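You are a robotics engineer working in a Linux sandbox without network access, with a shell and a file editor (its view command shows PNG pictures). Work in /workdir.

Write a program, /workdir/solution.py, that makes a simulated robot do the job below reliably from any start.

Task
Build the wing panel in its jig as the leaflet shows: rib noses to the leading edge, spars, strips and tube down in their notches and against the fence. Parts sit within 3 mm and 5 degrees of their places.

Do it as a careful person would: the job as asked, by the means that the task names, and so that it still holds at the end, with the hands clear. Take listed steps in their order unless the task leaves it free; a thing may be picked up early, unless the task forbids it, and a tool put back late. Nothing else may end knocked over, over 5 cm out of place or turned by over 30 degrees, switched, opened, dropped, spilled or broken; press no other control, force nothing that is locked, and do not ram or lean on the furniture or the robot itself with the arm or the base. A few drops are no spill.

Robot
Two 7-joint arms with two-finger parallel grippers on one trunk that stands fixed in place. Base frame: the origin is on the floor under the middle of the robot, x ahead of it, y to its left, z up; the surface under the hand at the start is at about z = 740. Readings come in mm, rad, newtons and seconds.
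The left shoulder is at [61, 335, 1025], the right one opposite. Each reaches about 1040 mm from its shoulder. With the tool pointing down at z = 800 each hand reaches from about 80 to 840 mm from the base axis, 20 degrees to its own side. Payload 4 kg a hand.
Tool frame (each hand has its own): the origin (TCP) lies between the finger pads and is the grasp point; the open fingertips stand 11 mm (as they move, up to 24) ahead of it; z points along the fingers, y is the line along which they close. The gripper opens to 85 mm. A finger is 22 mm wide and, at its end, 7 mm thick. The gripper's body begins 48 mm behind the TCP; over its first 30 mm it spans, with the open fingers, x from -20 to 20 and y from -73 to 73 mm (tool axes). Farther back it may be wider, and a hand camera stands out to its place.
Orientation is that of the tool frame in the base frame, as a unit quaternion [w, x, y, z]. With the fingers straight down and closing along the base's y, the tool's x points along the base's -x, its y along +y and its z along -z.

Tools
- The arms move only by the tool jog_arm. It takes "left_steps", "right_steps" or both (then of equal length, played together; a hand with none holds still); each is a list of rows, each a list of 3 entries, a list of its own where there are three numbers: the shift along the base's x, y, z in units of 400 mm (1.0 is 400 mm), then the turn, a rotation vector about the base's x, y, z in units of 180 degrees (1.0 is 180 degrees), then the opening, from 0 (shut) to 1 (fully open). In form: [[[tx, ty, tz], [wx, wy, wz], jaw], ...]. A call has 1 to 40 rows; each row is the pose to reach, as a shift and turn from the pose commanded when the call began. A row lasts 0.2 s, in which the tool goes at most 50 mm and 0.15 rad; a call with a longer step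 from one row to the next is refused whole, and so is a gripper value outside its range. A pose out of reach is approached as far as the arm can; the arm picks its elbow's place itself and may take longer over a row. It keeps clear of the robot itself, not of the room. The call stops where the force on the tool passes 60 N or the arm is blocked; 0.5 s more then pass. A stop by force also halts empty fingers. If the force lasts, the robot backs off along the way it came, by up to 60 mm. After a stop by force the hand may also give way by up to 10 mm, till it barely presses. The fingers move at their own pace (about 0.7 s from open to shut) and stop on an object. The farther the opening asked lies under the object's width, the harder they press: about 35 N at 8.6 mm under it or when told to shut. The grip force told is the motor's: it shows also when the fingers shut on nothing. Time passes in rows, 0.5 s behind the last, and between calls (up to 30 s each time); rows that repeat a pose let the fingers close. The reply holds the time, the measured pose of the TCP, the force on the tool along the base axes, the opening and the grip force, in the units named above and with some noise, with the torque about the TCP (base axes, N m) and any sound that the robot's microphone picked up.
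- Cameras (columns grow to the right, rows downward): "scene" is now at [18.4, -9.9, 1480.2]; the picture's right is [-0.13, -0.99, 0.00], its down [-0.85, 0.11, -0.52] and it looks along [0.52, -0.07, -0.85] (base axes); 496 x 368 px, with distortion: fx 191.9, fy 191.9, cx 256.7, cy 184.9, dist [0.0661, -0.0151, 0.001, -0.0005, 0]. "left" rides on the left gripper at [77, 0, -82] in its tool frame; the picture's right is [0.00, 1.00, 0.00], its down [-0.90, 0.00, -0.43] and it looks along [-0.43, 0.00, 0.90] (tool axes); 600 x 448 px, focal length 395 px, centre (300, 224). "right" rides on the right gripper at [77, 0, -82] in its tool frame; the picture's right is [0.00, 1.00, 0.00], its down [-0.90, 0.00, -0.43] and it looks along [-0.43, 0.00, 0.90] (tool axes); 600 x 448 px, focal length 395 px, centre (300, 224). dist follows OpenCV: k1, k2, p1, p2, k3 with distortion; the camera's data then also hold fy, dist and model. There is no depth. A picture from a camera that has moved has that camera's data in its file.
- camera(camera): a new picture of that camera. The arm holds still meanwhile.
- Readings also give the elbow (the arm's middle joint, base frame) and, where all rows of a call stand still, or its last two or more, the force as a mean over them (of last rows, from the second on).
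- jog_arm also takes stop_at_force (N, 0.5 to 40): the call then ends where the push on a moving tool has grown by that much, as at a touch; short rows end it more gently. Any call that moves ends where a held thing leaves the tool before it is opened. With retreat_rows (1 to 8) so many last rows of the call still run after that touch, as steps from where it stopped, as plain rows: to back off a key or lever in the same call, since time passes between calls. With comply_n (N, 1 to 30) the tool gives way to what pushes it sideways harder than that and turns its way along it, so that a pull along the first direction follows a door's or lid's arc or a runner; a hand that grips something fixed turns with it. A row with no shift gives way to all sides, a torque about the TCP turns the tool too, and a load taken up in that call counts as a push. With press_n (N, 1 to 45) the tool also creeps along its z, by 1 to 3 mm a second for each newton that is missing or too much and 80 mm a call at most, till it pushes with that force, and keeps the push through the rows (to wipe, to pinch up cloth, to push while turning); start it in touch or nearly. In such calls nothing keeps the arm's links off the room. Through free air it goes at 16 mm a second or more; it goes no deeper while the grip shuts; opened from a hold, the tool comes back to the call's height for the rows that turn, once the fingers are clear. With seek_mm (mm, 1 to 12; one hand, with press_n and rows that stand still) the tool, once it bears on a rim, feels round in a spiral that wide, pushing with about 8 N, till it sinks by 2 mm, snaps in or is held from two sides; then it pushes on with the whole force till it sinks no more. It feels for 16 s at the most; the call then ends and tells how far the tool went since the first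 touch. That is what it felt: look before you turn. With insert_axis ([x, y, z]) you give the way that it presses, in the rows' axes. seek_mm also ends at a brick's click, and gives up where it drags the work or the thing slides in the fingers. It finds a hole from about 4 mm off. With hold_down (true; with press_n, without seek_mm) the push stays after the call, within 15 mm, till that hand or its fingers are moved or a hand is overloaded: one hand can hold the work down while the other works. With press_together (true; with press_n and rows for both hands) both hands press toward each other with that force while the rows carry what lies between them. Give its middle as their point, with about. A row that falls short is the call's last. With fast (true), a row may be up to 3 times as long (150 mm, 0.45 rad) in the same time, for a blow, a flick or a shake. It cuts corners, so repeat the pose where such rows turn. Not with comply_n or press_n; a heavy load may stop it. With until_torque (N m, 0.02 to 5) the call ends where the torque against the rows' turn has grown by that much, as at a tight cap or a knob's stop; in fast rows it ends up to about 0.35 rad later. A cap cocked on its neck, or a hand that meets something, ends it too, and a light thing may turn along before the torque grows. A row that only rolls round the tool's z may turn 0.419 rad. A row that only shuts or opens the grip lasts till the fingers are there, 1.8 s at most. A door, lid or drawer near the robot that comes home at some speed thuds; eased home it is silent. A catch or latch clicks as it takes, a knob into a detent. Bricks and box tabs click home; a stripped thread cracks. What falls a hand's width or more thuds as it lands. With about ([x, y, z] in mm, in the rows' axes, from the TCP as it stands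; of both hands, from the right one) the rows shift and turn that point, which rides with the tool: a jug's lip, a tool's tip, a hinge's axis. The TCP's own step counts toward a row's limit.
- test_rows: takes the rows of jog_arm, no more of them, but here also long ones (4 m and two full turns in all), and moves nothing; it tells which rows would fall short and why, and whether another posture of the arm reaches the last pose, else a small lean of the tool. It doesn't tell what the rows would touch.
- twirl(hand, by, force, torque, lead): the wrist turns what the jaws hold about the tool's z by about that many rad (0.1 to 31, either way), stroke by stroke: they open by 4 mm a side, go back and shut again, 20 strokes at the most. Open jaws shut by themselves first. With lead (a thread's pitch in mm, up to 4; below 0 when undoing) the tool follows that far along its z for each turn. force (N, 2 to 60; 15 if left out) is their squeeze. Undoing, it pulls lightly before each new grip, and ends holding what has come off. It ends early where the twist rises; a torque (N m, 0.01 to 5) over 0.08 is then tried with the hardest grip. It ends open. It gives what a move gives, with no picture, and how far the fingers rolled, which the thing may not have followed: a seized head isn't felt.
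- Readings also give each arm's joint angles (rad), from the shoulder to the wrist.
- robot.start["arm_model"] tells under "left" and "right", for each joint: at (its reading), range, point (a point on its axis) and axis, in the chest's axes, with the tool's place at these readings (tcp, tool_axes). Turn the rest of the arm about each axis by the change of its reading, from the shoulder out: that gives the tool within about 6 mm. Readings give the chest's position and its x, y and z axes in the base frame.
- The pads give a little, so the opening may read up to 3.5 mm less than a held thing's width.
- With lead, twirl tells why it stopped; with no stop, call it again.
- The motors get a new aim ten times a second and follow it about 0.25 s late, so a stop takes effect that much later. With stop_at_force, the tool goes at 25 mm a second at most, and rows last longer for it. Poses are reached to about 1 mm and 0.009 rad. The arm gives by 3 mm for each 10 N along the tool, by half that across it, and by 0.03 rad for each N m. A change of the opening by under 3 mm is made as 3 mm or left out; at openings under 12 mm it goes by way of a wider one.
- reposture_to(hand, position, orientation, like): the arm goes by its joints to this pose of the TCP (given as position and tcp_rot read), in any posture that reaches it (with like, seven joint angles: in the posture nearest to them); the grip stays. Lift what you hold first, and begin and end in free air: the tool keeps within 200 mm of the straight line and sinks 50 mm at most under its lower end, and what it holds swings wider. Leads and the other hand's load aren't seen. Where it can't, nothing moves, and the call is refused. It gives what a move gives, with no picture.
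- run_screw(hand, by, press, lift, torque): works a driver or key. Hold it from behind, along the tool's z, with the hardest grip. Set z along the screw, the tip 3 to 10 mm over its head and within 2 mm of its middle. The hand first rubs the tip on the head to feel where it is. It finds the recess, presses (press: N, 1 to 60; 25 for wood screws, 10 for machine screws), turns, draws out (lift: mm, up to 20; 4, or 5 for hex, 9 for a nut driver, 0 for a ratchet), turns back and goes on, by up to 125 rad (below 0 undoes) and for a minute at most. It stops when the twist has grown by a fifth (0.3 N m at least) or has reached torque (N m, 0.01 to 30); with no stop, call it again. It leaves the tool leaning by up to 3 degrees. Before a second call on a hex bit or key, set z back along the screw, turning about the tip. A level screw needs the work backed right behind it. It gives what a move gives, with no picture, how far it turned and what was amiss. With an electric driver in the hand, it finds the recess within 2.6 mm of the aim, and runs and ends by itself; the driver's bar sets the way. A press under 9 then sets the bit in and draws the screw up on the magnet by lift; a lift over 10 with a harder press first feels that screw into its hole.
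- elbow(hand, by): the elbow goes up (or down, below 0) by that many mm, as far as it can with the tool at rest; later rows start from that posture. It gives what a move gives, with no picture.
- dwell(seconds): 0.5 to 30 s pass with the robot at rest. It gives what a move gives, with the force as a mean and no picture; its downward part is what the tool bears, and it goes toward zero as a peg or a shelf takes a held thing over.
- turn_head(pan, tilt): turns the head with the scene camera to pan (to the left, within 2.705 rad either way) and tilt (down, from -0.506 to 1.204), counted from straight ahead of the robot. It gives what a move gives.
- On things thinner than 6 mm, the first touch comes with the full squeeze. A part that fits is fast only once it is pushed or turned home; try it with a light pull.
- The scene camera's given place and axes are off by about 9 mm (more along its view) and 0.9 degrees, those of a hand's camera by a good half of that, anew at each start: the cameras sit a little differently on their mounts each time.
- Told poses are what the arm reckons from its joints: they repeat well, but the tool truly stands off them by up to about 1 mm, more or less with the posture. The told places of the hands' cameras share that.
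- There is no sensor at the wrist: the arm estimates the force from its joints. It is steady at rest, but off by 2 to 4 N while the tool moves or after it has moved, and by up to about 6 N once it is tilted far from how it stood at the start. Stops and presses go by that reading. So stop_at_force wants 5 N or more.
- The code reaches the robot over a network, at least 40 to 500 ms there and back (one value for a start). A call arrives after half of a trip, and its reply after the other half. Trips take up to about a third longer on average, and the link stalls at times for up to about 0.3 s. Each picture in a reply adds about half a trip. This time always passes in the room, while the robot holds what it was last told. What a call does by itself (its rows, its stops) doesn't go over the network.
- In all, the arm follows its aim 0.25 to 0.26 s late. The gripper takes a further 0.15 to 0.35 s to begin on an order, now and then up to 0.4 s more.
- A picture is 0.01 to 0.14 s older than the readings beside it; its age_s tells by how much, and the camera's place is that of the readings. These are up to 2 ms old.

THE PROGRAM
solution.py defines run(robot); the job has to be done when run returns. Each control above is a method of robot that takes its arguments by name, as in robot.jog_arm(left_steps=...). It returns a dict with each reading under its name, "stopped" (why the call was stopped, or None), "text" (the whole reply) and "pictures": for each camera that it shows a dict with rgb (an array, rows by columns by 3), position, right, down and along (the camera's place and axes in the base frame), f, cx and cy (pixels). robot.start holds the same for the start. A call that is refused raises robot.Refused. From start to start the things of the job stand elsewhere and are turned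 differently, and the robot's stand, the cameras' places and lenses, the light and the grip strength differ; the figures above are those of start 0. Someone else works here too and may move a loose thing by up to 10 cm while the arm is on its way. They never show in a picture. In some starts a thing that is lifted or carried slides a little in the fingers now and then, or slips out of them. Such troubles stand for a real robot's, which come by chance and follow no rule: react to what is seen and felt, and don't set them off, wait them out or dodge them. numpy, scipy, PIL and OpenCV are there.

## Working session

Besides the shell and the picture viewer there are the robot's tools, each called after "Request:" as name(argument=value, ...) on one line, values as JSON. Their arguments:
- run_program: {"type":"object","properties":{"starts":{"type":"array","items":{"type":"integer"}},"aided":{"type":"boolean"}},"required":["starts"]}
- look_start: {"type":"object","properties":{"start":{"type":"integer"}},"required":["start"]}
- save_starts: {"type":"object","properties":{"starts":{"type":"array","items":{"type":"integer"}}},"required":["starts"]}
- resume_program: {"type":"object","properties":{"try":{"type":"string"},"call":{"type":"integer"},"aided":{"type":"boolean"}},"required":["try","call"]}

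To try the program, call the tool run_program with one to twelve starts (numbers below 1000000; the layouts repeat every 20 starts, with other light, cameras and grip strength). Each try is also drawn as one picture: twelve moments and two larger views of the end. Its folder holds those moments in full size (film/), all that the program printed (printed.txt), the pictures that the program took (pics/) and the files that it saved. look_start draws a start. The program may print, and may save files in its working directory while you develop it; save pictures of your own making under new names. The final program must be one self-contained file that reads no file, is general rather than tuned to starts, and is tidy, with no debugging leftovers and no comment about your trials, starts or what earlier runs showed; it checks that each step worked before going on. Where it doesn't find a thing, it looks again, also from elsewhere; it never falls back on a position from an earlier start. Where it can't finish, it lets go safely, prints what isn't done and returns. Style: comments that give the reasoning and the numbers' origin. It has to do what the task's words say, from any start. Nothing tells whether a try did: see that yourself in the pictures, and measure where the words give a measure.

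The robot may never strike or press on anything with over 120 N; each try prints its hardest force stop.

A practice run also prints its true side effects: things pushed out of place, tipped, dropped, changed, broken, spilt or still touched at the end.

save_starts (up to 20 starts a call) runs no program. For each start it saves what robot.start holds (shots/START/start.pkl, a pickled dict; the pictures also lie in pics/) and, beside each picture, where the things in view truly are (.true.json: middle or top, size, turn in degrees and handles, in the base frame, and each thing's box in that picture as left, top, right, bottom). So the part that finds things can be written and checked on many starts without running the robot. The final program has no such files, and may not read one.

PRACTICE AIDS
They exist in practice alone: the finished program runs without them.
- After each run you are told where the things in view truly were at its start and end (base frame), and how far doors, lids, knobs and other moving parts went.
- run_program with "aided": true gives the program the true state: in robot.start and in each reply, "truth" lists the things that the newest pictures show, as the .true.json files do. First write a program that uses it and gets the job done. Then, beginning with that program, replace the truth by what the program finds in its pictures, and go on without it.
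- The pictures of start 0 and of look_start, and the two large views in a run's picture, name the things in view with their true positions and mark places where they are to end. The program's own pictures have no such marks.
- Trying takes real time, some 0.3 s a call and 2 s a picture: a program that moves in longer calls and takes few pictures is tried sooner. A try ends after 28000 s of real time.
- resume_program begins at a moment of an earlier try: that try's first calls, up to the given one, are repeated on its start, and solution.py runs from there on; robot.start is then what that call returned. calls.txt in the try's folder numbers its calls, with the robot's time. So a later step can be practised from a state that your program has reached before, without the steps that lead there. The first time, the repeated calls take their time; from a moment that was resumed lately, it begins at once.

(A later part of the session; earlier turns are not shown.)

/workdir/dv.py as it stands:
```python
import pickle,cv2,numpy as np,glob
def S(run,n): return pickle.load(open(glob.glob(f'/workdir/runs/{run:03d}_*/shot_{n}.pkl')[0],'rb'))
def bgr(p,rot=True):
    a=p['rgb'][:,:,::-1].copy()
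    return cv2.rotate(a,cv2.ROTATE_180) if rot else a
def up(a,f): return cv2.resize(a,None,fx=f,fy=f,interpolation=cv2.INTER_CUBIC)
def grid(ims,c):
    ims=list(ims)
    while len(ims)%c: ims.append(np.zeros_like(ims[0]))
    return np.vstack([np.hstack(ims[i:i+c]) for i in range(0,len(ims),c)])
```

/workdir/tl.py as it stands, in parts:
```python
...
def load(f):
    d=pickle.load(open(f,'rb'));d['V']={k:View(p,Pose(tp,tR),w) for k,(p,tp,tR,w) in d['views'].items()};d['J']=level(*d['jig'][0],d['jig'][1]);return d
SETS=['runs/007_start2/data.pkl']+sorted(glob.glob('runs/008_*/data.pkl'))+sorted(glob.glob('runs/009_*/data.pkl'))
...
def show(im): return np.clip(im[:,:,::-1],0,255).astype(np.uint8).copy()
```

View /workdir/v/a.png

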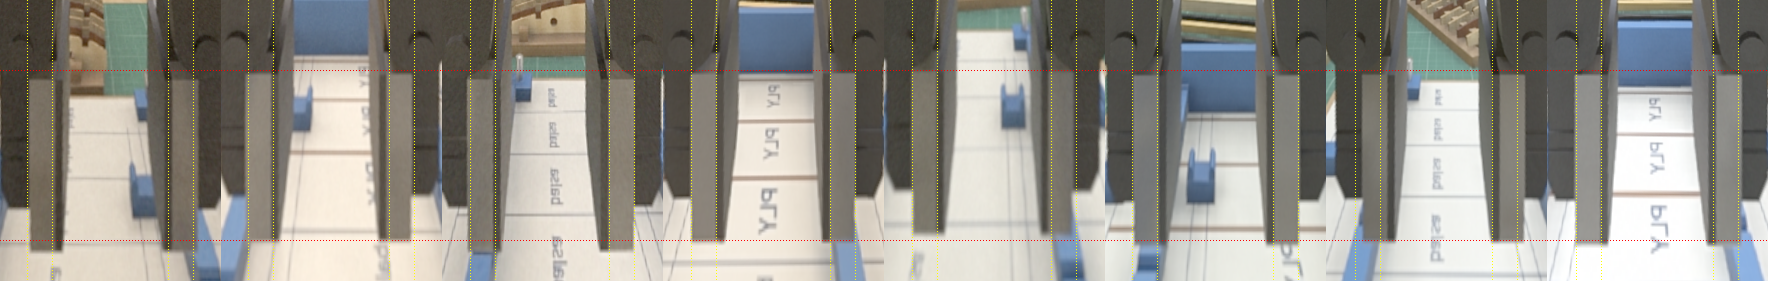

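```bash
cd /workdir && cat mk.sh && cat src/a_head.py src/b_view.py
```

```text
#!/bin/bash
# usage: mk.sh main.py
cat src/[a-y]_*.py "$1" > solution.py
"""Builds the wing panel in its jig, in the order of the leaflet."""
import cv2
import numpy as np
from scipy.ndimage import gaussian_filter1d, map_coordinates
from scipy.optimize import least_squares
from scipy.spatial.transform import Rotation

# ---------------------------------------------------------------------------------------------
# The kit (mm). All sizes were measured from close pictures of the jig and the parts.
# Jig frame: origin on the printed plan under the middle of the fifth rib, X toward the leading
# edge, Y toward the fence, Z up.
# ---------------------------------------------------------------------------------------------
BOARD = 12.3                    # plan above the table
BED = 9.7                       # floor of the comb slots, the saddles and the tip's pads
FENCE_Y, FENCE_TOP = 166.5, 39.7
STATIONS = 160.0 - 40.0 * np.arange(9)
COMBS = (-55.0, 47.0)
# The printed lines: one under each rib, and six along the span.
PLAN_RIBS = STATIONS + [0.07, 0.13, 0.10, 0.12, 0.10, -0.14, -0.20, -0.26, 0.07]
PLAN_SPANS = (86.8, 75.05, 31.05, 22.8, -75.3, -100.3)
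# Boxes (low corner, high corner) round all that stands on the plan.
JIG_BOXES = ([((x - 5, -166, -1), (x + 5, 167, 18.7)) for x in COMBS]
             + [((-102, FENCE_Y, -1), (92, 176.5, FENCE_TOP))]
             + [((a, y - 7, -1), (b, y + 7, 15.8))
                for y in (-100, 100) for a, b in ((18.5, 35.5), (71, 92), (-105, -71))]
             + [((x - 11, -192.5, -1), (x + 11, -170.5, BED)) for x in (-50, 42)])

# ---------------------------------------------------------------------------------------------
# The robot.
# ---------------------------------------------------------------------------------------------
TABLE_GUESS = 740.0             # from the task; the true height comes from the jig
CAMERA_AT = np.array([77.0, 0.0, -82.0])
WRIST = 309.5                   # wrist centre behind the TCP, from the arm model
REACH = 712.0                   # the wrist reaches 735 from the shoulder; keep the elbow bent


class Trouble(Exception):
    """A step that did not work out."""


def turn(axis, degrees):
    return Rotation.from_euler(axis, degrees, degrees=True).as_matrix()


def wrap(degrees):
    return (degrees + 180.0) % 360.0 - 180.0


class Pose:
    """A frame: origin p and axes R (as columns). a @ b chains frames; a(points) maps points."""

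    def __init__(self, p=(0, 0, 0), R=None):
        self.p = np.array(p, float)
        self.R = np.eye(3) if R is None else R

    def __matmul__(self, other):
        return Pose(self(other.p), self.R @ other.R)

    def __call__(self, points):
        return np.asarray(points, float) @ self.R.T + self.p

    @property
    def inv(self):
        return Pose(-self.p @ self.R, self.R.T)

    @property
    def yaw(self):
        return float(np.degrees(np.arctan2(self.R[1, 0], self.R[0, 0])))

    def shifted(self, by):
        return Pose(self.p + by, self.R)

    def nudged(self, d):
        """Moved by d[:3] mm and turned by the rotation vector d[3:] (degrees), in its own axes."""
        return self @ Pose(d[:3], Rotation.from_rotvec(d[3:6], degrees=True).as_matrix())

    def gap(self, other):
        """The nudge that leads from this frame to the other."""
        rel = self.inv @ other
        return np.r_[rel.p, Rotation.from_matrix(rel.R).as_rotvec(degrees=True)]


def level(x, y, z, yaw=0.0):
    return Pose((x, y, z), turn("z", yaw))


def hand_axes(yaw, lean=0.0, roll=0.0):
    """Tool axes with the fingers down. The camera looks along the heading yaw; a positive lean
    swings the fingertips that way, and roll tilts the line along which they close."""
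    return turn("z", yaw) @ turn("y", -lean) @ turn("x", roll) @ np.diag([-1.0, 1.0, -1.0])


def hand_angles(R):
    yaw, pitch, roll = Rotation.from_matrix(R @ np.diag([-1.0, 1.0, -1.0])).as_euler(
        "ZYX", degrees=True)
    return np.array([yaw, -pitch, roll])


# ---------------------------------------------------------------------------------------------
# Pictures.
# ---------------------------------------------------------------------------------------------
def hidden(eye, points, boxes, margin=0.0):
    """Which points are covered by one of the boxes, seen from the eye."""
    ray = eye - points
    ray = np.where(np.abs(ray) < 1e-9, 1e-9, ray)
    covered = np.zeros(len(points), bool)
    for low, high in boxes:
        a = (np.subtract(low, margin) - points) / ray
        b = (np.add(high, margin) - points) / ray
        enter, leave = np.minimum(a, b).max(1), np.maximum(a, b).min(1)
        covered |= (leave > np.maximum(enter, 0)) & (enter < 1)
    return covered


def fingertip(opening):
    """How far the fingertips stand ahead of the TCP: the linkage swings them forward as they
    shut."""
    return float(np.interp(opening, (0, 17, 30, 51, 70, 85), (21.0, 21.0, 20.3, 17.4, 12.8, 7.8)))


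def finger_boxes(opening):
    """Pads, the links behind them and the knuckles, in the tool frame."""
    tip, inner = fingertip(opening), opening / 2
    boxes = []
    for half, thick, back in ((11, 6.5, 0), (9, 13, 8), (19, 45, 37)):
        boxes.append(((-half, inner, -70), (half, inner + thick, tip - back)))
        boxes.append(((-half, -inner - thick, -70), (half, -inner, tip - back)))
    return boxes


class View:
    """A picture with the place of its camera; for a hand camera also the tool's pose."""

    def __init__(self, picture, tool=None, opening=85.0, mount=np.zeros(6)):
        self.rgb = np.asarray(picture["rgb"], np.float32)
        u, _, v = np.linalg.svd(np.array([picture[k] for k in ("right", "down", "along")]).T)
        self.told = Pose(picture["position"], u @ v)
        self.camera = self.told.nudged(mount)
        self.f = picture["f"]
        # Pixel centres lie half a pixel in from the picture's corner.
        self.centre = np.array([picture["cx"], picture["cy"]]) - 0.5
        self.dist = picture.get("dist")
        self.tool, self.opening = tool, opening

    def pixels(self, points, camera=None):
        camera = camera or self.camera
        q = (points - camera.p) @ camera.R
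        xy = q[..., :2] / np.maximum(q[..., 2:], 1.0)
        if self.dist is not None:
            r2 = np.minimum((xy ** 2).sum(-1, keepdims=True), 3.0)
            xy = xy * (1 + self.dist[0] * r2 + self.dist[1] * r2 ** 2)
        return self.f * xy + self.centre

    def sees(self, points, margin=1.0, border=4):
        """Which points lie in the picture and not behind the fingers."""
        uv = self.pixels(points)
        size = np.array(self.rgb.shape[1::-1])
        seen = ((uv > border) & (uv < size - 1 - border)).all(-1)
        if self.tool is not None:
            to_tool = self.tool.inv
            seen &= ~hidden(to_tool(self.camera.p), to_tool(points), finger_boxes(self.opening),
                            margin)
        return seen

    def sample(self, uv, image=None):
        image = self.rgb if image is None else image
        at = [uv[..., 1], uv[..., 0]]
        if image.ndim == 2:
            return map_coordinates(image, at, order=1, mode="nearest")
        return np.stack([map_coordinates(image[..., k], at, order=1, mode="nearest")
                         for k in range(image.shape[2])], -1)

    def plan(self, frame, half, cell):
        """The picture laid onto the frame's xy plane (rows along y, columns along x), and a mask
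        of what it covers."""
        xs, ys = (np.arange(-int(h / cell), int(h / cell) + 1) * cell for h in half)
        points = frame(np.stack([*np.meshgrid(xs, ys), np.zeros((len(ys), len(xs)))], -1))
        uv = self.pixels(points).astype(np.float32)
        blur = 0.4 * cell * self.f / np.linalg.norm(frame.p - self.camera.p)
        source = cv2.GaussianBlur(self.rgb, (0, 0), blur) if blur > 0.6 else self.rgb
        image = cv2.remap(source, uv[..., 0], uv[..., 1], cv2.INTER_LINEAR,
                          borderMode=cv2.BORDER_REPLICATE)
        return image, cv2.remap(self.clear(), uv[..., 0], uv[..., 1], cv2.INTER_NEAREST) > 0

    def clear(self):
        """Mask of the pixels that the fingers leave free."""
        mask = np.ones(self.rgb.shape[:2], np.uint8)
        for low, high in finger_boxes(self.opening) if self.tool is not None else ():
            ends = np.array([np.subtract(low, 3), np.add(high, 3)])
            corners = np.array([(x, y, z) for x in ends[:, 0] for y in ends[:, 1]
                                for z in ends[:, 2]])
            outline = cv2.convexHull(self.pixels(self.tool(corners)).astype(np.int32))
            cv2.fillConvexPoly(mask, outline, 0)
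        return mask

    def profiles(self, points, tangents, reach, image=None, breadth=2):
        """Brightness across lines, in quarter pixels out to reach, averaged along each line."""
        uv = self.pixels(points)
        along = self.pixels(points + 0.1 * tangents) - uv
        along /= np.linalg.norm(along, axis=1, keepdims=True) + 1e-12
        across = np.c_[-along[:, 1], along[:, 0]]
        steps = np.arange(-round(4 * reach), round(4 * reach) + 1) / 4
        line = uv[:, None] + across[:, None] * steps[None, :, None]
        values = np.mean([self.sample(line + k * along[:, None], image)
                          for k in range(-breadth, breadth + 1)], 0)
        return uv, across, values


def peaks(response):
    """Place (pixels from the middle) and height of each row's peak; none at the row's ends."""
    rows, last = np.arange(len(response)), response.shape[1] - 1
    top = response.argmax(1)
    i = np.clip(top, 1, last - 1)
    before, at, after = (response[rows, i + k] for k in (-1, 0, 1))
    shift = np.clip(0.5 * (before - after) / np.minimum(before - 2 * at + after, -1e-9), -1, 1)
    return (i + shift - last / 2) / 4, at * (top == i)


def match(layers, mask, templates, angles, cell):
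    """Slides turned templates (zero-sum weights per layer) over the layers of a plan picture.
    Returns the best score at each cell and the angle that gives it."""
    size = int(np.hypot(*templates[0].shape)) | 1
    best = np.full(mask.shape, -np.inf, np.float32)
    best_angle = np.zeros(mask.shape, np.float32)
    for angle in angles:
        rows, cols = templates[0].shape
        warp = cv2.getRotationMatrix2D(((cols - 1) / 2, (rows - 1) / 2), -angle, 1)
        warp[:, 2] += ((size - cols) / 2, (size - rows) / 2)
        score = sum(cv2.filter2D(layer * mask, -1, cv2.warpAffine(template, warp, (size, size)),
                                 borderType=cv2.BORDER_CONSTANT)
                    for layer, template in zip(layers, templates))
        best_angle[score > best] = angle
        best = np.maximum(best, score)
    return best, best_angle


# ---------------------------------------------------------------------------------------------
# The jig.
# ---------------------------------------------------------------------------------------------
def spot_jig(view, near, half, table):
    """Rough pose of the jig, as blue combs and a blue fence on white paper, and its score."""
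    cell = 4.0
    frame = level(near[0], near[1], table + BOARD + 10)
    image, mask = view.plan(frame, half, cell)
    blueness = (image[..., 2] - image[..., 0]) / (image[..., 2] + image[..., 0] + 10)
    blue = np.clip(blueness / 0.15, 0, 1)
    grey = image.min(2)
    white = np.clip(2.5 * grey / np.percentile(grey[mask], 98) - 1.2, 0, 1)
    x, y = np.meshgrid(np.arange(-35, 36) * cell, np.arange(-55, 56) * cell)
    paper = (np.abs(x + 6) < 108) & (np.abs(y + 12) < 188)
    bars = np.zeros(x.shape, bool)
    for low, high in JIG_BOXES:
        bars |= (x > low[0] - 1) & (x < high[0] + 1) & (y > low[1] - 1) & (y < high[1] + 1)

    def contrast(inside, outside):
        return (inside / inside.sum() - outside / outside.sum()).astype(np.float32)

    templates = [contrast(bars, ~bars), 0.5 * contrast(paper & ~bars, ~paper)]
    score, angle = match([blue, white], mask, templates, np.arange(-45, 46, 1.5), cell)
    row, col = np.unravel_index(score.argmax(), score.shape)
    p = frame(((col - mask.shape[1] // 2) * cell, (row - mask.shape[0] // 2) * cell, -10))
    return level(*p, angle[row, col]), float(score.max())


def plan_lines():
    """Points on the printed lines, their directions, and the lines' widths."""
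    rows = [(x, y, 0, 1, 0, 0, 3.0 if k < 3 else 1.0)
            for k, y in enumerate(PLAN_RIBS) for x in np.arange(-72.0, 73, 3)
            if min(abs(x - 23), abs(x - 31)) > 2]
    rows += [(x, y, 0, 0, 1, 0, 0.6) for x in PLAN_SPANS for y in np.arange(-156.0, 157, 4)
             if abs((y + 20) % 40 - 20) > 3]
    rows = np.array(rows)
    return rows[:, :3], rows[:, 3:6], rows[:, 6]


def fit_jig(view, jig, covers=(), reaches=(4, 2), doubt=(2.0, 0.3)):
    """Fits the printed lines, starting from the pose jig. covers are (pose, box) of things that
    hide some of them; doubt is how far the start may be off (mm, degrees), counted at the camera.
    Returns the pose and the share of the lines in view that were found."""
    points, tangents, widths = plan_lines()
    seen = view.sees(jig(points), 2.5) & ~hidden(jig.inv(view.camera.p), points, JIG_BOXES, 1.5)
    for pose, box in covers:
        seen &= ~hidden(pose.inv(view.camera.p), pose.inv(jig(points)), [box], 1.2)
    points, tangents, widths = points[seen], tangents[seen], widths[seen]
    if len(points) < 20:
        return jig, 0.0
    # A line is a dark ridge; its filter is as wide as the line looks.
    sigmas = np.maximum(1.2, np.round(widths * view.f / np.linalg.norm(
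        jig(points) - view.camera.p, axis=1)) / 2)
    start = camera = jig.inv @ view.camera
    weights = 0.25 / np.repeat(doubt, 3)
    pad = 14
    for reach in reaches:
        jig = view.camera @ camera.inv
        uv, across, values = view.profiles(jig(points), tangents @ jig.R.T, reach + pad,
                                           np.log(view.rgb[..., 1] + 10))
        ridge = np.zeros_like(values)
        for sigma in np.unique(sigmas):
            rows = sigmas == sigma
            ridge[rows] = gaussian_filter1d(values[rows], 4 * sigma, axis=1, order=2,
                                            truncate=6) * (4 * sigma) ** 2
        offset, strength = peaks(ridge[:, 4 * pad:-4 * pad])
        good = strength > 0.02
        if good.sum() < 15:
            return jig, 0.0
        found = uv + across * offset[:, None]

        def misfit(d, camera=camera, good=good, found=found, across=across):
            moved = camera.nudged(d)
            lines = ((view.pixels(points[good], moved) - found[good]) * across[good]).sum(1)
            return np.r_[lines, weights * start.gap(moved)]

        fit = least_squares(misfit, np.zeros(6), loss="cauchy", f_scale=max(0.25, reach / 8))
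        camera = camera.nudged(fit.x)
    agree = np.zeros(len(points), bool)
    agree[good] = np.abs(fit.fun[:-6]) < 0.5
    # Lines of one direction alone would leave the jig free to slide along them.
    ribs = tangents[:, 0] > 0
    if min(agree[ribs].sum(), agree[~ribs].sum()) < 5:
        return view.camera @ camera.inv, 0.0
    return view.camera @ camera.inv, float(agree.mean())


def calibrate(views, table):
    """Finds how the camera really sits on its mount from pictures of the jig taken with the hand
    turned and leant different ways: the right mount makes them all agree on one level jig.
    views are (picture, rough jig pose). Returns the mount's nudge, the jig and the misfit."""
    mount, jig = np.zeros(6), None
    for reaches, doubt in (((12, 8, 4, 2), (8, 1)), ((6, 3, 2), (3, 0.5))):
        seen = []
        for view, rough in views:
            view.camera = view.told.nudged(mount)
            start = jig or spot_jig(view, rough.p, (200, 280), table)[0]
            found, share = fit_jig(view, start, reaches=reaches, doubt=doubt)
            if share > 0.6:
                seen.append((view.told, found.inv @ view.camera, found))
        if len(seen) < 3:
            raise Trouble("the jig's lines were not found in enough pictures")

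        def misfit(x, seen=seen):
            gaps = [(level(*x[6:]) @ on_jig).gap(told.nudged(x[:6])) for told, on_jig, _ in seen]
            # The arm repeats to about 0.3 mm and 0.05 degrees between postures.
            return np.r_[(np.array(gaps) / np.repeat((0.3, 0.05), 3)).ravel(),
                         x[:6] / np.repeat((6.0, 0.7), 3)]

        fit = least_squares(misfit, np.r_[mount, seen[0][2].p, seen[0][2].yaw], loss="soft_l1",
                            f_scale=2.0)
        mount, jig = fit.x[:6], level(*fit.x[6:])
    return mount, jig, float(np.sqrt(np.mean(fit.fun ** 2)))
```

```bash
cd /workdir && cat src/e_arm.py main_collect.py tl.py && ls . runs v | head -150
```

```text
# ---------------------------------------------------------------------------------------------
# The arms.
# ---------------------------------------------------------------------------------------------
class Arm:
    """One arm with its gripper and camera."""

    def __init__(self, robot, side):
        self.robot, self.side = robot, side
        self.reply = robot.start
        self.aim = self.pose            # rows count from the commanded pose, so keep track of it
        self.jaw = 85.0
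        self.mount = np.zeros(6)
        self.sign = 1 if side == "left" else -1
        self.home = Pose((430, 400 * self.sign, 1010), hand_axes(180))
        chest = np.array(robot.start["chest position"])
        self.shoulder = chest + robot.start["arm_model"][side]["point"][1]

    @property
    def pose(self):
        w, x, y, z = self.reply[self.side + "_tcp_rot"]
        return Pose(self.reply[self.side + "_position"],
                    Rotation.from_quat((x, y, z, w)).as_matrix())

    @property
    def width(self):
        return self.reply[self.side + "_width"]

    @property
    def force(self):
        return np.array(self.reply[self.side + "_contact_force"])

    def heading(self, R):
        """The hand's yaw, unwound so that it never passes the stop of the last joint. That stop
        lies near yaw 0: the left hand turns up from there and the right hand down."""
        return self.sign * ((self.sign * hand_angles(R)[0] + 20) % 360 - 20)

    def stretch(self, pose):
        return float(np.linalg.norm(pose((0, 0, -WRIST)) - self.shoulder))

    def reaches(self, pose, reach=REACH):
        """The wrist is neither too far nor folded up, and the last joint is off its stops."""
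        return 290 < self.stretch(pose) < reach and 35 <= self.sign * self.heading(pose.R) <= 305

    def go(self, *waypoints, jaw=None, pace=45.0, rest=0, stop=None):
        """Straight lines through the waypoints at pace mm a row, then rest rows standing still.
        With stop (N) it halts at a touch. Returns why the robot stopped early, or None."""
        self.jaw = self.jaw if jaw is None else jaw
        path, last = [], self.aim
        for goal in waypoints:
            a, b = hand_angles(last.R), hand_angles(goal.R)
            a[0], b[0] = self.heading(last.R), self.heading(goal.R)
            # A row may turn 0.15 rad (8.6 degrees) at the most.
            count = int(max(1, np.ceil(np.linalg.norm(goal.p - last.p) / pace),
                            np.ceil(np.abs(b - a).sum() / 8.0)))
            path += [Pose(last.p + (goal.p - last.p) * t, hand_axes(*(a + (b - a) * t)))
                     for t in np.arange(1, count + 1) / count]
            last = goal
        path += [last] * rest
        extra = {} if stop is None else {"stop_at_force": stop}
        for first in range(0, len(path), 40):
            chunk = path[first:first + 40]
            rows = [[((pose.p - self.aim.p) / 400).tolist(),
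                     (Rotation.from_matrix(pose.R @ self.aim.R.T).as_rotvec() / np.pi).tolist(),
                     self.jaw / 85.0] for pose in chunk]
            self.reply = self.robot.jog_arm(**{self.side + "_steps": rows}, **extra)
            self.aim = chunk[-1]
            if self.reply["stopped"]:
                self.aim = self.pose
                return self.reply["stopped"]
            miss = self.pose.gap(self.aim)
            if np.linalg.norm(miss[:3]) > 8 or np.linalg.norm(miss[3:]) > 2:
                self.aim = self.pose
                return "fell short"
        return None

    def unwind(self):
        """To the waiting place, elbow out and last joint in mid-range, whatever the posture was."""
        pose = self.home
        x, y, z, w = Rotation.from_matrix(pose.R).as_quat()
        like = {"left": [-0.6, 0.4, -0.9, 1.7, 0.3, 1.3, 0.0],
                "right": [-0.7, 0.55, -1.2, 1.6, 0.55, 1.45, -0.3]}[self.side]
        self.reply = self.robot.reposture_to(hand=self.side, position=pose.p.tolist(),
                                             orientation=[w, x, y, z], like=like)
        self.aim = self.pose

    def look(self):
        picture = self.robot.camera(camera=self.side)["pictures"][self.side]
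        return View(picture, self.pose, self.width, self.mount)

    def viewpoint(self, target, distance, yaw, lean=-14.0):
        """A tool pose from which the camera has the target in the middle of the part of its
        picture that the fingers leave free; it leans otherwise where the arm needs that."""
        sight = np.array([-0.245, 0.0, 0.97])
        for change in sorted(range(-70, 71, 5), key=abs):
            axes = hand_axes(yaw, lean + change)
            pose = Pose(target - axes @ (distance * sight + CAMERA_AT), axes)
            if -50 <= lean + change <= 35 and self.reaches(pose):
                return pose
        return None

import pickle
def run(robot):
    arms={s:Arm(robot,s) for s in ('left','right')}
    jig,sc=spot_jig(View(robot.start['pictures']['scene']),(550,0),(350,550),740)
    data={'jig':(jig.p,jig.yaw),'truth':robot.start.get('truth'),'views':{}}
    def shot(arm,name,pose,jaw=None):
        if pose is None: print('no pose',name); return
        hi=max(pose.p[2],850)
        r=arm.go(Pose((*arm.aim.p[:2],max(arm.aim.p[2],850)),arm.aim.R),Pose((*pose.p[:2],hi),pose.R),pose,rest=4,jaw=jaw)
        g=arm.pose.gap(pose)
        if r: print(arm.reply['text'][-600:],arm.side,name,r,np.round(g,1),np.round(hand_angles(pose.R)),round(arm.stretch(pose)),arm.reply[arm.side+'_joint angles'][6],arm.reply['time'])
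        p=robot.camera(camera=arm.side)['pictures'][arm.side]
        data['views'][arm.side+'_'+name]=(p,arm.pose.p,arm.pose.R,arm.width)
    T=robot.start['truth']; T=T['things'] if isinstance(T,dict) else T
    L,R=arms['left'],arms['right']
    for a in (L,R):
        a.unwind(); print(a.reply['time'],a.reply[a.side+'_joint angles'],a.reply[a.side+'_elbow'],a.reply['stopped'],np.round(a.pose.gap(a.home),1))
    for arm in (R,L):
        s=arm.sign
        shot(arm,'wide',arm.viewpoint(jig((-20,s*340,0)),450,180,-25))
        shot(arm,'front',arm.viewpoint(jig((-180,s*100,0)),450,180,-25))
        for k,(x,y,d,yaw,lean,jaw) in enumerate([(0,s*40,260,180,-25,85),(-10,s*60,220,-s*90,20,20),(-20,s*80,220,180,15,20),(-10,s*60,220,s*90,-35,85)]):
            shot(arm,f'cal{k}',arm.viewpoint(jig((x,y,0)),d,yaw,lean),jaw)
        for k,t in enumerate(T):
            if ('rib' in t['name'])!=(s<0): continue
            if k not in (0,3,5,9,10,11,14,15): continue
            yaw=t['yaw']+(90 if s<0 else 0); 
            yaw=180+(yaw+90)%180-90
            shot(arm,f'part{k}',arm.viewpoint(np.array(t['centre']),400 if t['size'][0]>300 and k%2 else 215,yaw,-14))
        arm.go(Pose((*arm.aim.p[:2],950),arm.aim.R),arm.home)
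    pickle.dump(data,open('data.pkl','wb'))
import pickle,time,glob
exec(''.join(open(f).read() for f in sorted(glob.glob('/workdir/src/[a-y]_*.py'))))
np.set_printoptions(precision=2,suppress=True,linewidth=170)
from dv import up,grid
def load(f):
    d=pickle.load(open(f,'rb'));d['V']={k:View(p,Pose(tp,tR),w) for k,(p,tp,tR,w) in d['views'].items()};d['J']=level(*d['jig'][0],d['jig'][1]);return d
SETS=['runs/007_start2/data.pkl']+sorted(glob.glob('runs/008_*/data.pkl'))+sorted(glob.glob('runs/009_*/data.pkl'))
def cal(d):
    for h in ('left','right'):
        m,j,e=calibrate([(d['V'][f'{h}_cal{k}'],d['J']) for k in range(4) if f'{h}_cal{k}' in d['V']],740);d[h]=(m,j,e)
        for k,v in d['V'].items():
            if k.startswith(h): v.camera=v.told.nudged(m)
def show(im): return np.clip(im[:,:,::-1],0,255).astype(np.uint8).copy()
.:
V.pkl
V2.pkl
ba0.py
d4.npy
d4b.npy
dv.py
lib0.py
m1.py
m2.py
m3.py
m4.py
m5.py
main_collect.py
mk.sh
o1.py
pics
runs
shots
solution.py
src
start0
t1.py
t2.py
tl.py
v

runs:
002_start1
003_start0
004_start0
005_start0
006_start0
007_start2
007_start6
008_start14
008_start15
008_start6

v:
a.png
b.png
c.png
sc0.png
sc1.png
```

View /workdir/start0/pics/000_scene.png

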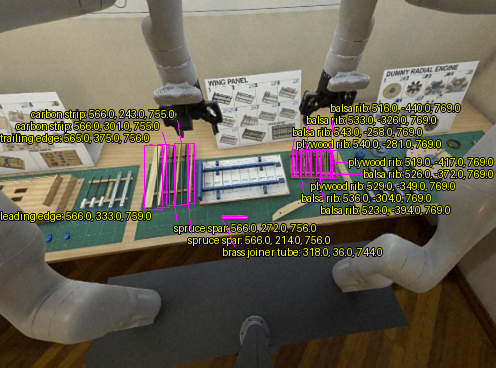

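```bash
cd /workdir && cat dv.py && python3 -c "
from tl import *
d=load(SETS[2]);print(SETS[2],list(d['V']))
T=d['truth']; T=T['things'] if isinstance(T,dict) else T
for t in T: print({k:t[k] for k in t if k!='box' and k!='boxes'})
ks=[k for k in d['V'] if 'cal' not in k]
ims=[cv2.putText(show(d['V'][k].rgb),k,(5,20),0,0.7,(0,0,255),2) for k in ks]
cv2.imwrite('v/a.png',grid(ims[:12],3))
"
```

```text
import pickle,cv2,numpy as np,glob
def S(run,n): return pickle.load(open(glob.glob(f'/workdir/runs/{run:03d}_*/shot_{n}.pkl')[0],'rb'))
def bgr(p,rot=True):
    a=p['rgb'][:,:,::-1].copy()
    return cv2.rotate(a,cv2.ROTATE_180) if rot else a
def up(a,f): return cv2.resize(a,None,fx=f,fy=f,interpolation=cv2.INTER_CUBIC)
def grid(ims,c):
    ims=list(ims)
    while len(ims)%c: ims.append(np.zeros_like(ims[0]))
    return np.vstack([np.hstack(ims[i:i+c]) for i in range(0,len(ims),c)])
runs/008_start15/data.pkl ['right_wide', 'right_front', 'right_cal0', 'right_cal1', 'right_cal2', 'right_cal3', 'right_part0', 'right_part3', 'right_part5', 'left_wide', 'left_front', 'left_cal0', 'left_cal1', 'left_cal2', 'left_cal3', 'left_part9', 'left_part10', 'left_part11', 'left_part14', 'left_part15']
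{'name': 'plywood rib', 'centre': [665.0, -453.0, 769.0], 'size': [3.0, 150.0, 27.0], 'yaw': -98.0, 'tilt': 0, 'foot_top_z': [756.0, 783.0]}
{'name': 'plywood rib', 'centre': [683.0, -316.0, 769.0], 'size': [3.0, 150.0, 27.0], 'yaw': -98.0, 'tilt': 0, 'foot_top_z': [756.0, 783.0]}
{'name': 'plywood rib', 'centre': [674.0, -385.0, 769.0], 'size': [3.0, 150.0, 27.0], 'yaw': -98.0, 'tilt': 0, 'foot_top_z': [756.0, 783.0]}
{'name': 'balsa rib', 'centre': [686.0, -294.0, 769.0], 'size': [3.0, 150.0, 27.0], 'yaw': -98.0, 'tilt': 0, 'foot_top_z': [756.0, 783.0]}
{'name': 'balsa rib', 'centre': [680.0, -339.0, 769.0], 'size': [3.0, 150.0, 27.0], 'yaw': -98.0, 'tilt': 0, 'foot_top_z': [756.0, 783.0]}
{'name': 'balsa rib', 'centre': [677.0, -362.0, 769.0], 'size': [3.0, 150.0, 27.0], 'yaw': -98.0, 'tilt': 0, 'foot_top_z': [756.0, 783.0]}
{'name': 'balsa rib', 'centre': [671.0, -408.0, 769.0], 'size': [3.0, 150.0, 27.0], 'yaw': -98.0, 'tilt': 0, 'foot_top_z': [756.0, 783.0]}
{'name': 'balsa rib', 'centre': [668.0, -430.0, 769.0], 'size': [3.0, 150.0, 27.0], 'yaw': -98.0, 'tilt': 0, 'foot_top_z': [756.0, 783.0]}
{'name': 'balsa rib', 'centre': [662.0, -476.0, 769.0], 'size': [3.0, 150.0, 27.0], 'yaw': -98.0, 'tilt': 0, 'foot_top_z': [756.0, 783.0]}
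{'name': 'trailing edge', 'centre': [693.0, 402.0, 756.0], 'size': [330.0, 25.0, 9.0], 'yaw': 12.0, 'tilt': 0, 'foot_top_z': [752.0, 761.0]}
{'name': 'leading edge', 'centre': [702.0, 361.0, 759.0], 'size': [330.0, 12.0, 14.0], 'yaw': 12.0, 'tilt': 0, 'foot_top_z': [752.0, 766.0]}
{'name': 'carbon strip', 'centre': [709.0, 330.0, 755.0], 'size': [330.0, 6.0, 6.0], 'yaw': 12.0, 'tilt': 0, 'foot_top_z': [752.0, 758.0]}
{'name': 'spruce spar', 'centre': [714.0, 301.0, 756.0], 'size': [330.0, 8.0, 8.0], 'yaw': 12.0, 'tilt': 0, 'foot_top_z': [752.0, 760.0]}
{'name': 'carbon strip', 'centre': [720.0, 273.0, 755.0], 'size': [330.0, 6.0, 6.0], 'yaw': 12.0, 'tilt': 0, 'foot_top_z': [752.0, 758.0]}
{'name': 'spruce spar', 'centre': [726.0, 244.0, 756.0], 'size': [330.0, 8.0, 8.0], 'yaw': 12.0, 'tilt': 0, 'foot_top_z': [752.0, 760.0]}
{'name': 'brass joiner tube', 'centre': [476.0, 113.0, 744.0], 'size': [100.0, 8.0, 8.0], 'yaw': 131.0, 'tilt': 0, 'foot_top_z': [740.0, 748.0]}
```

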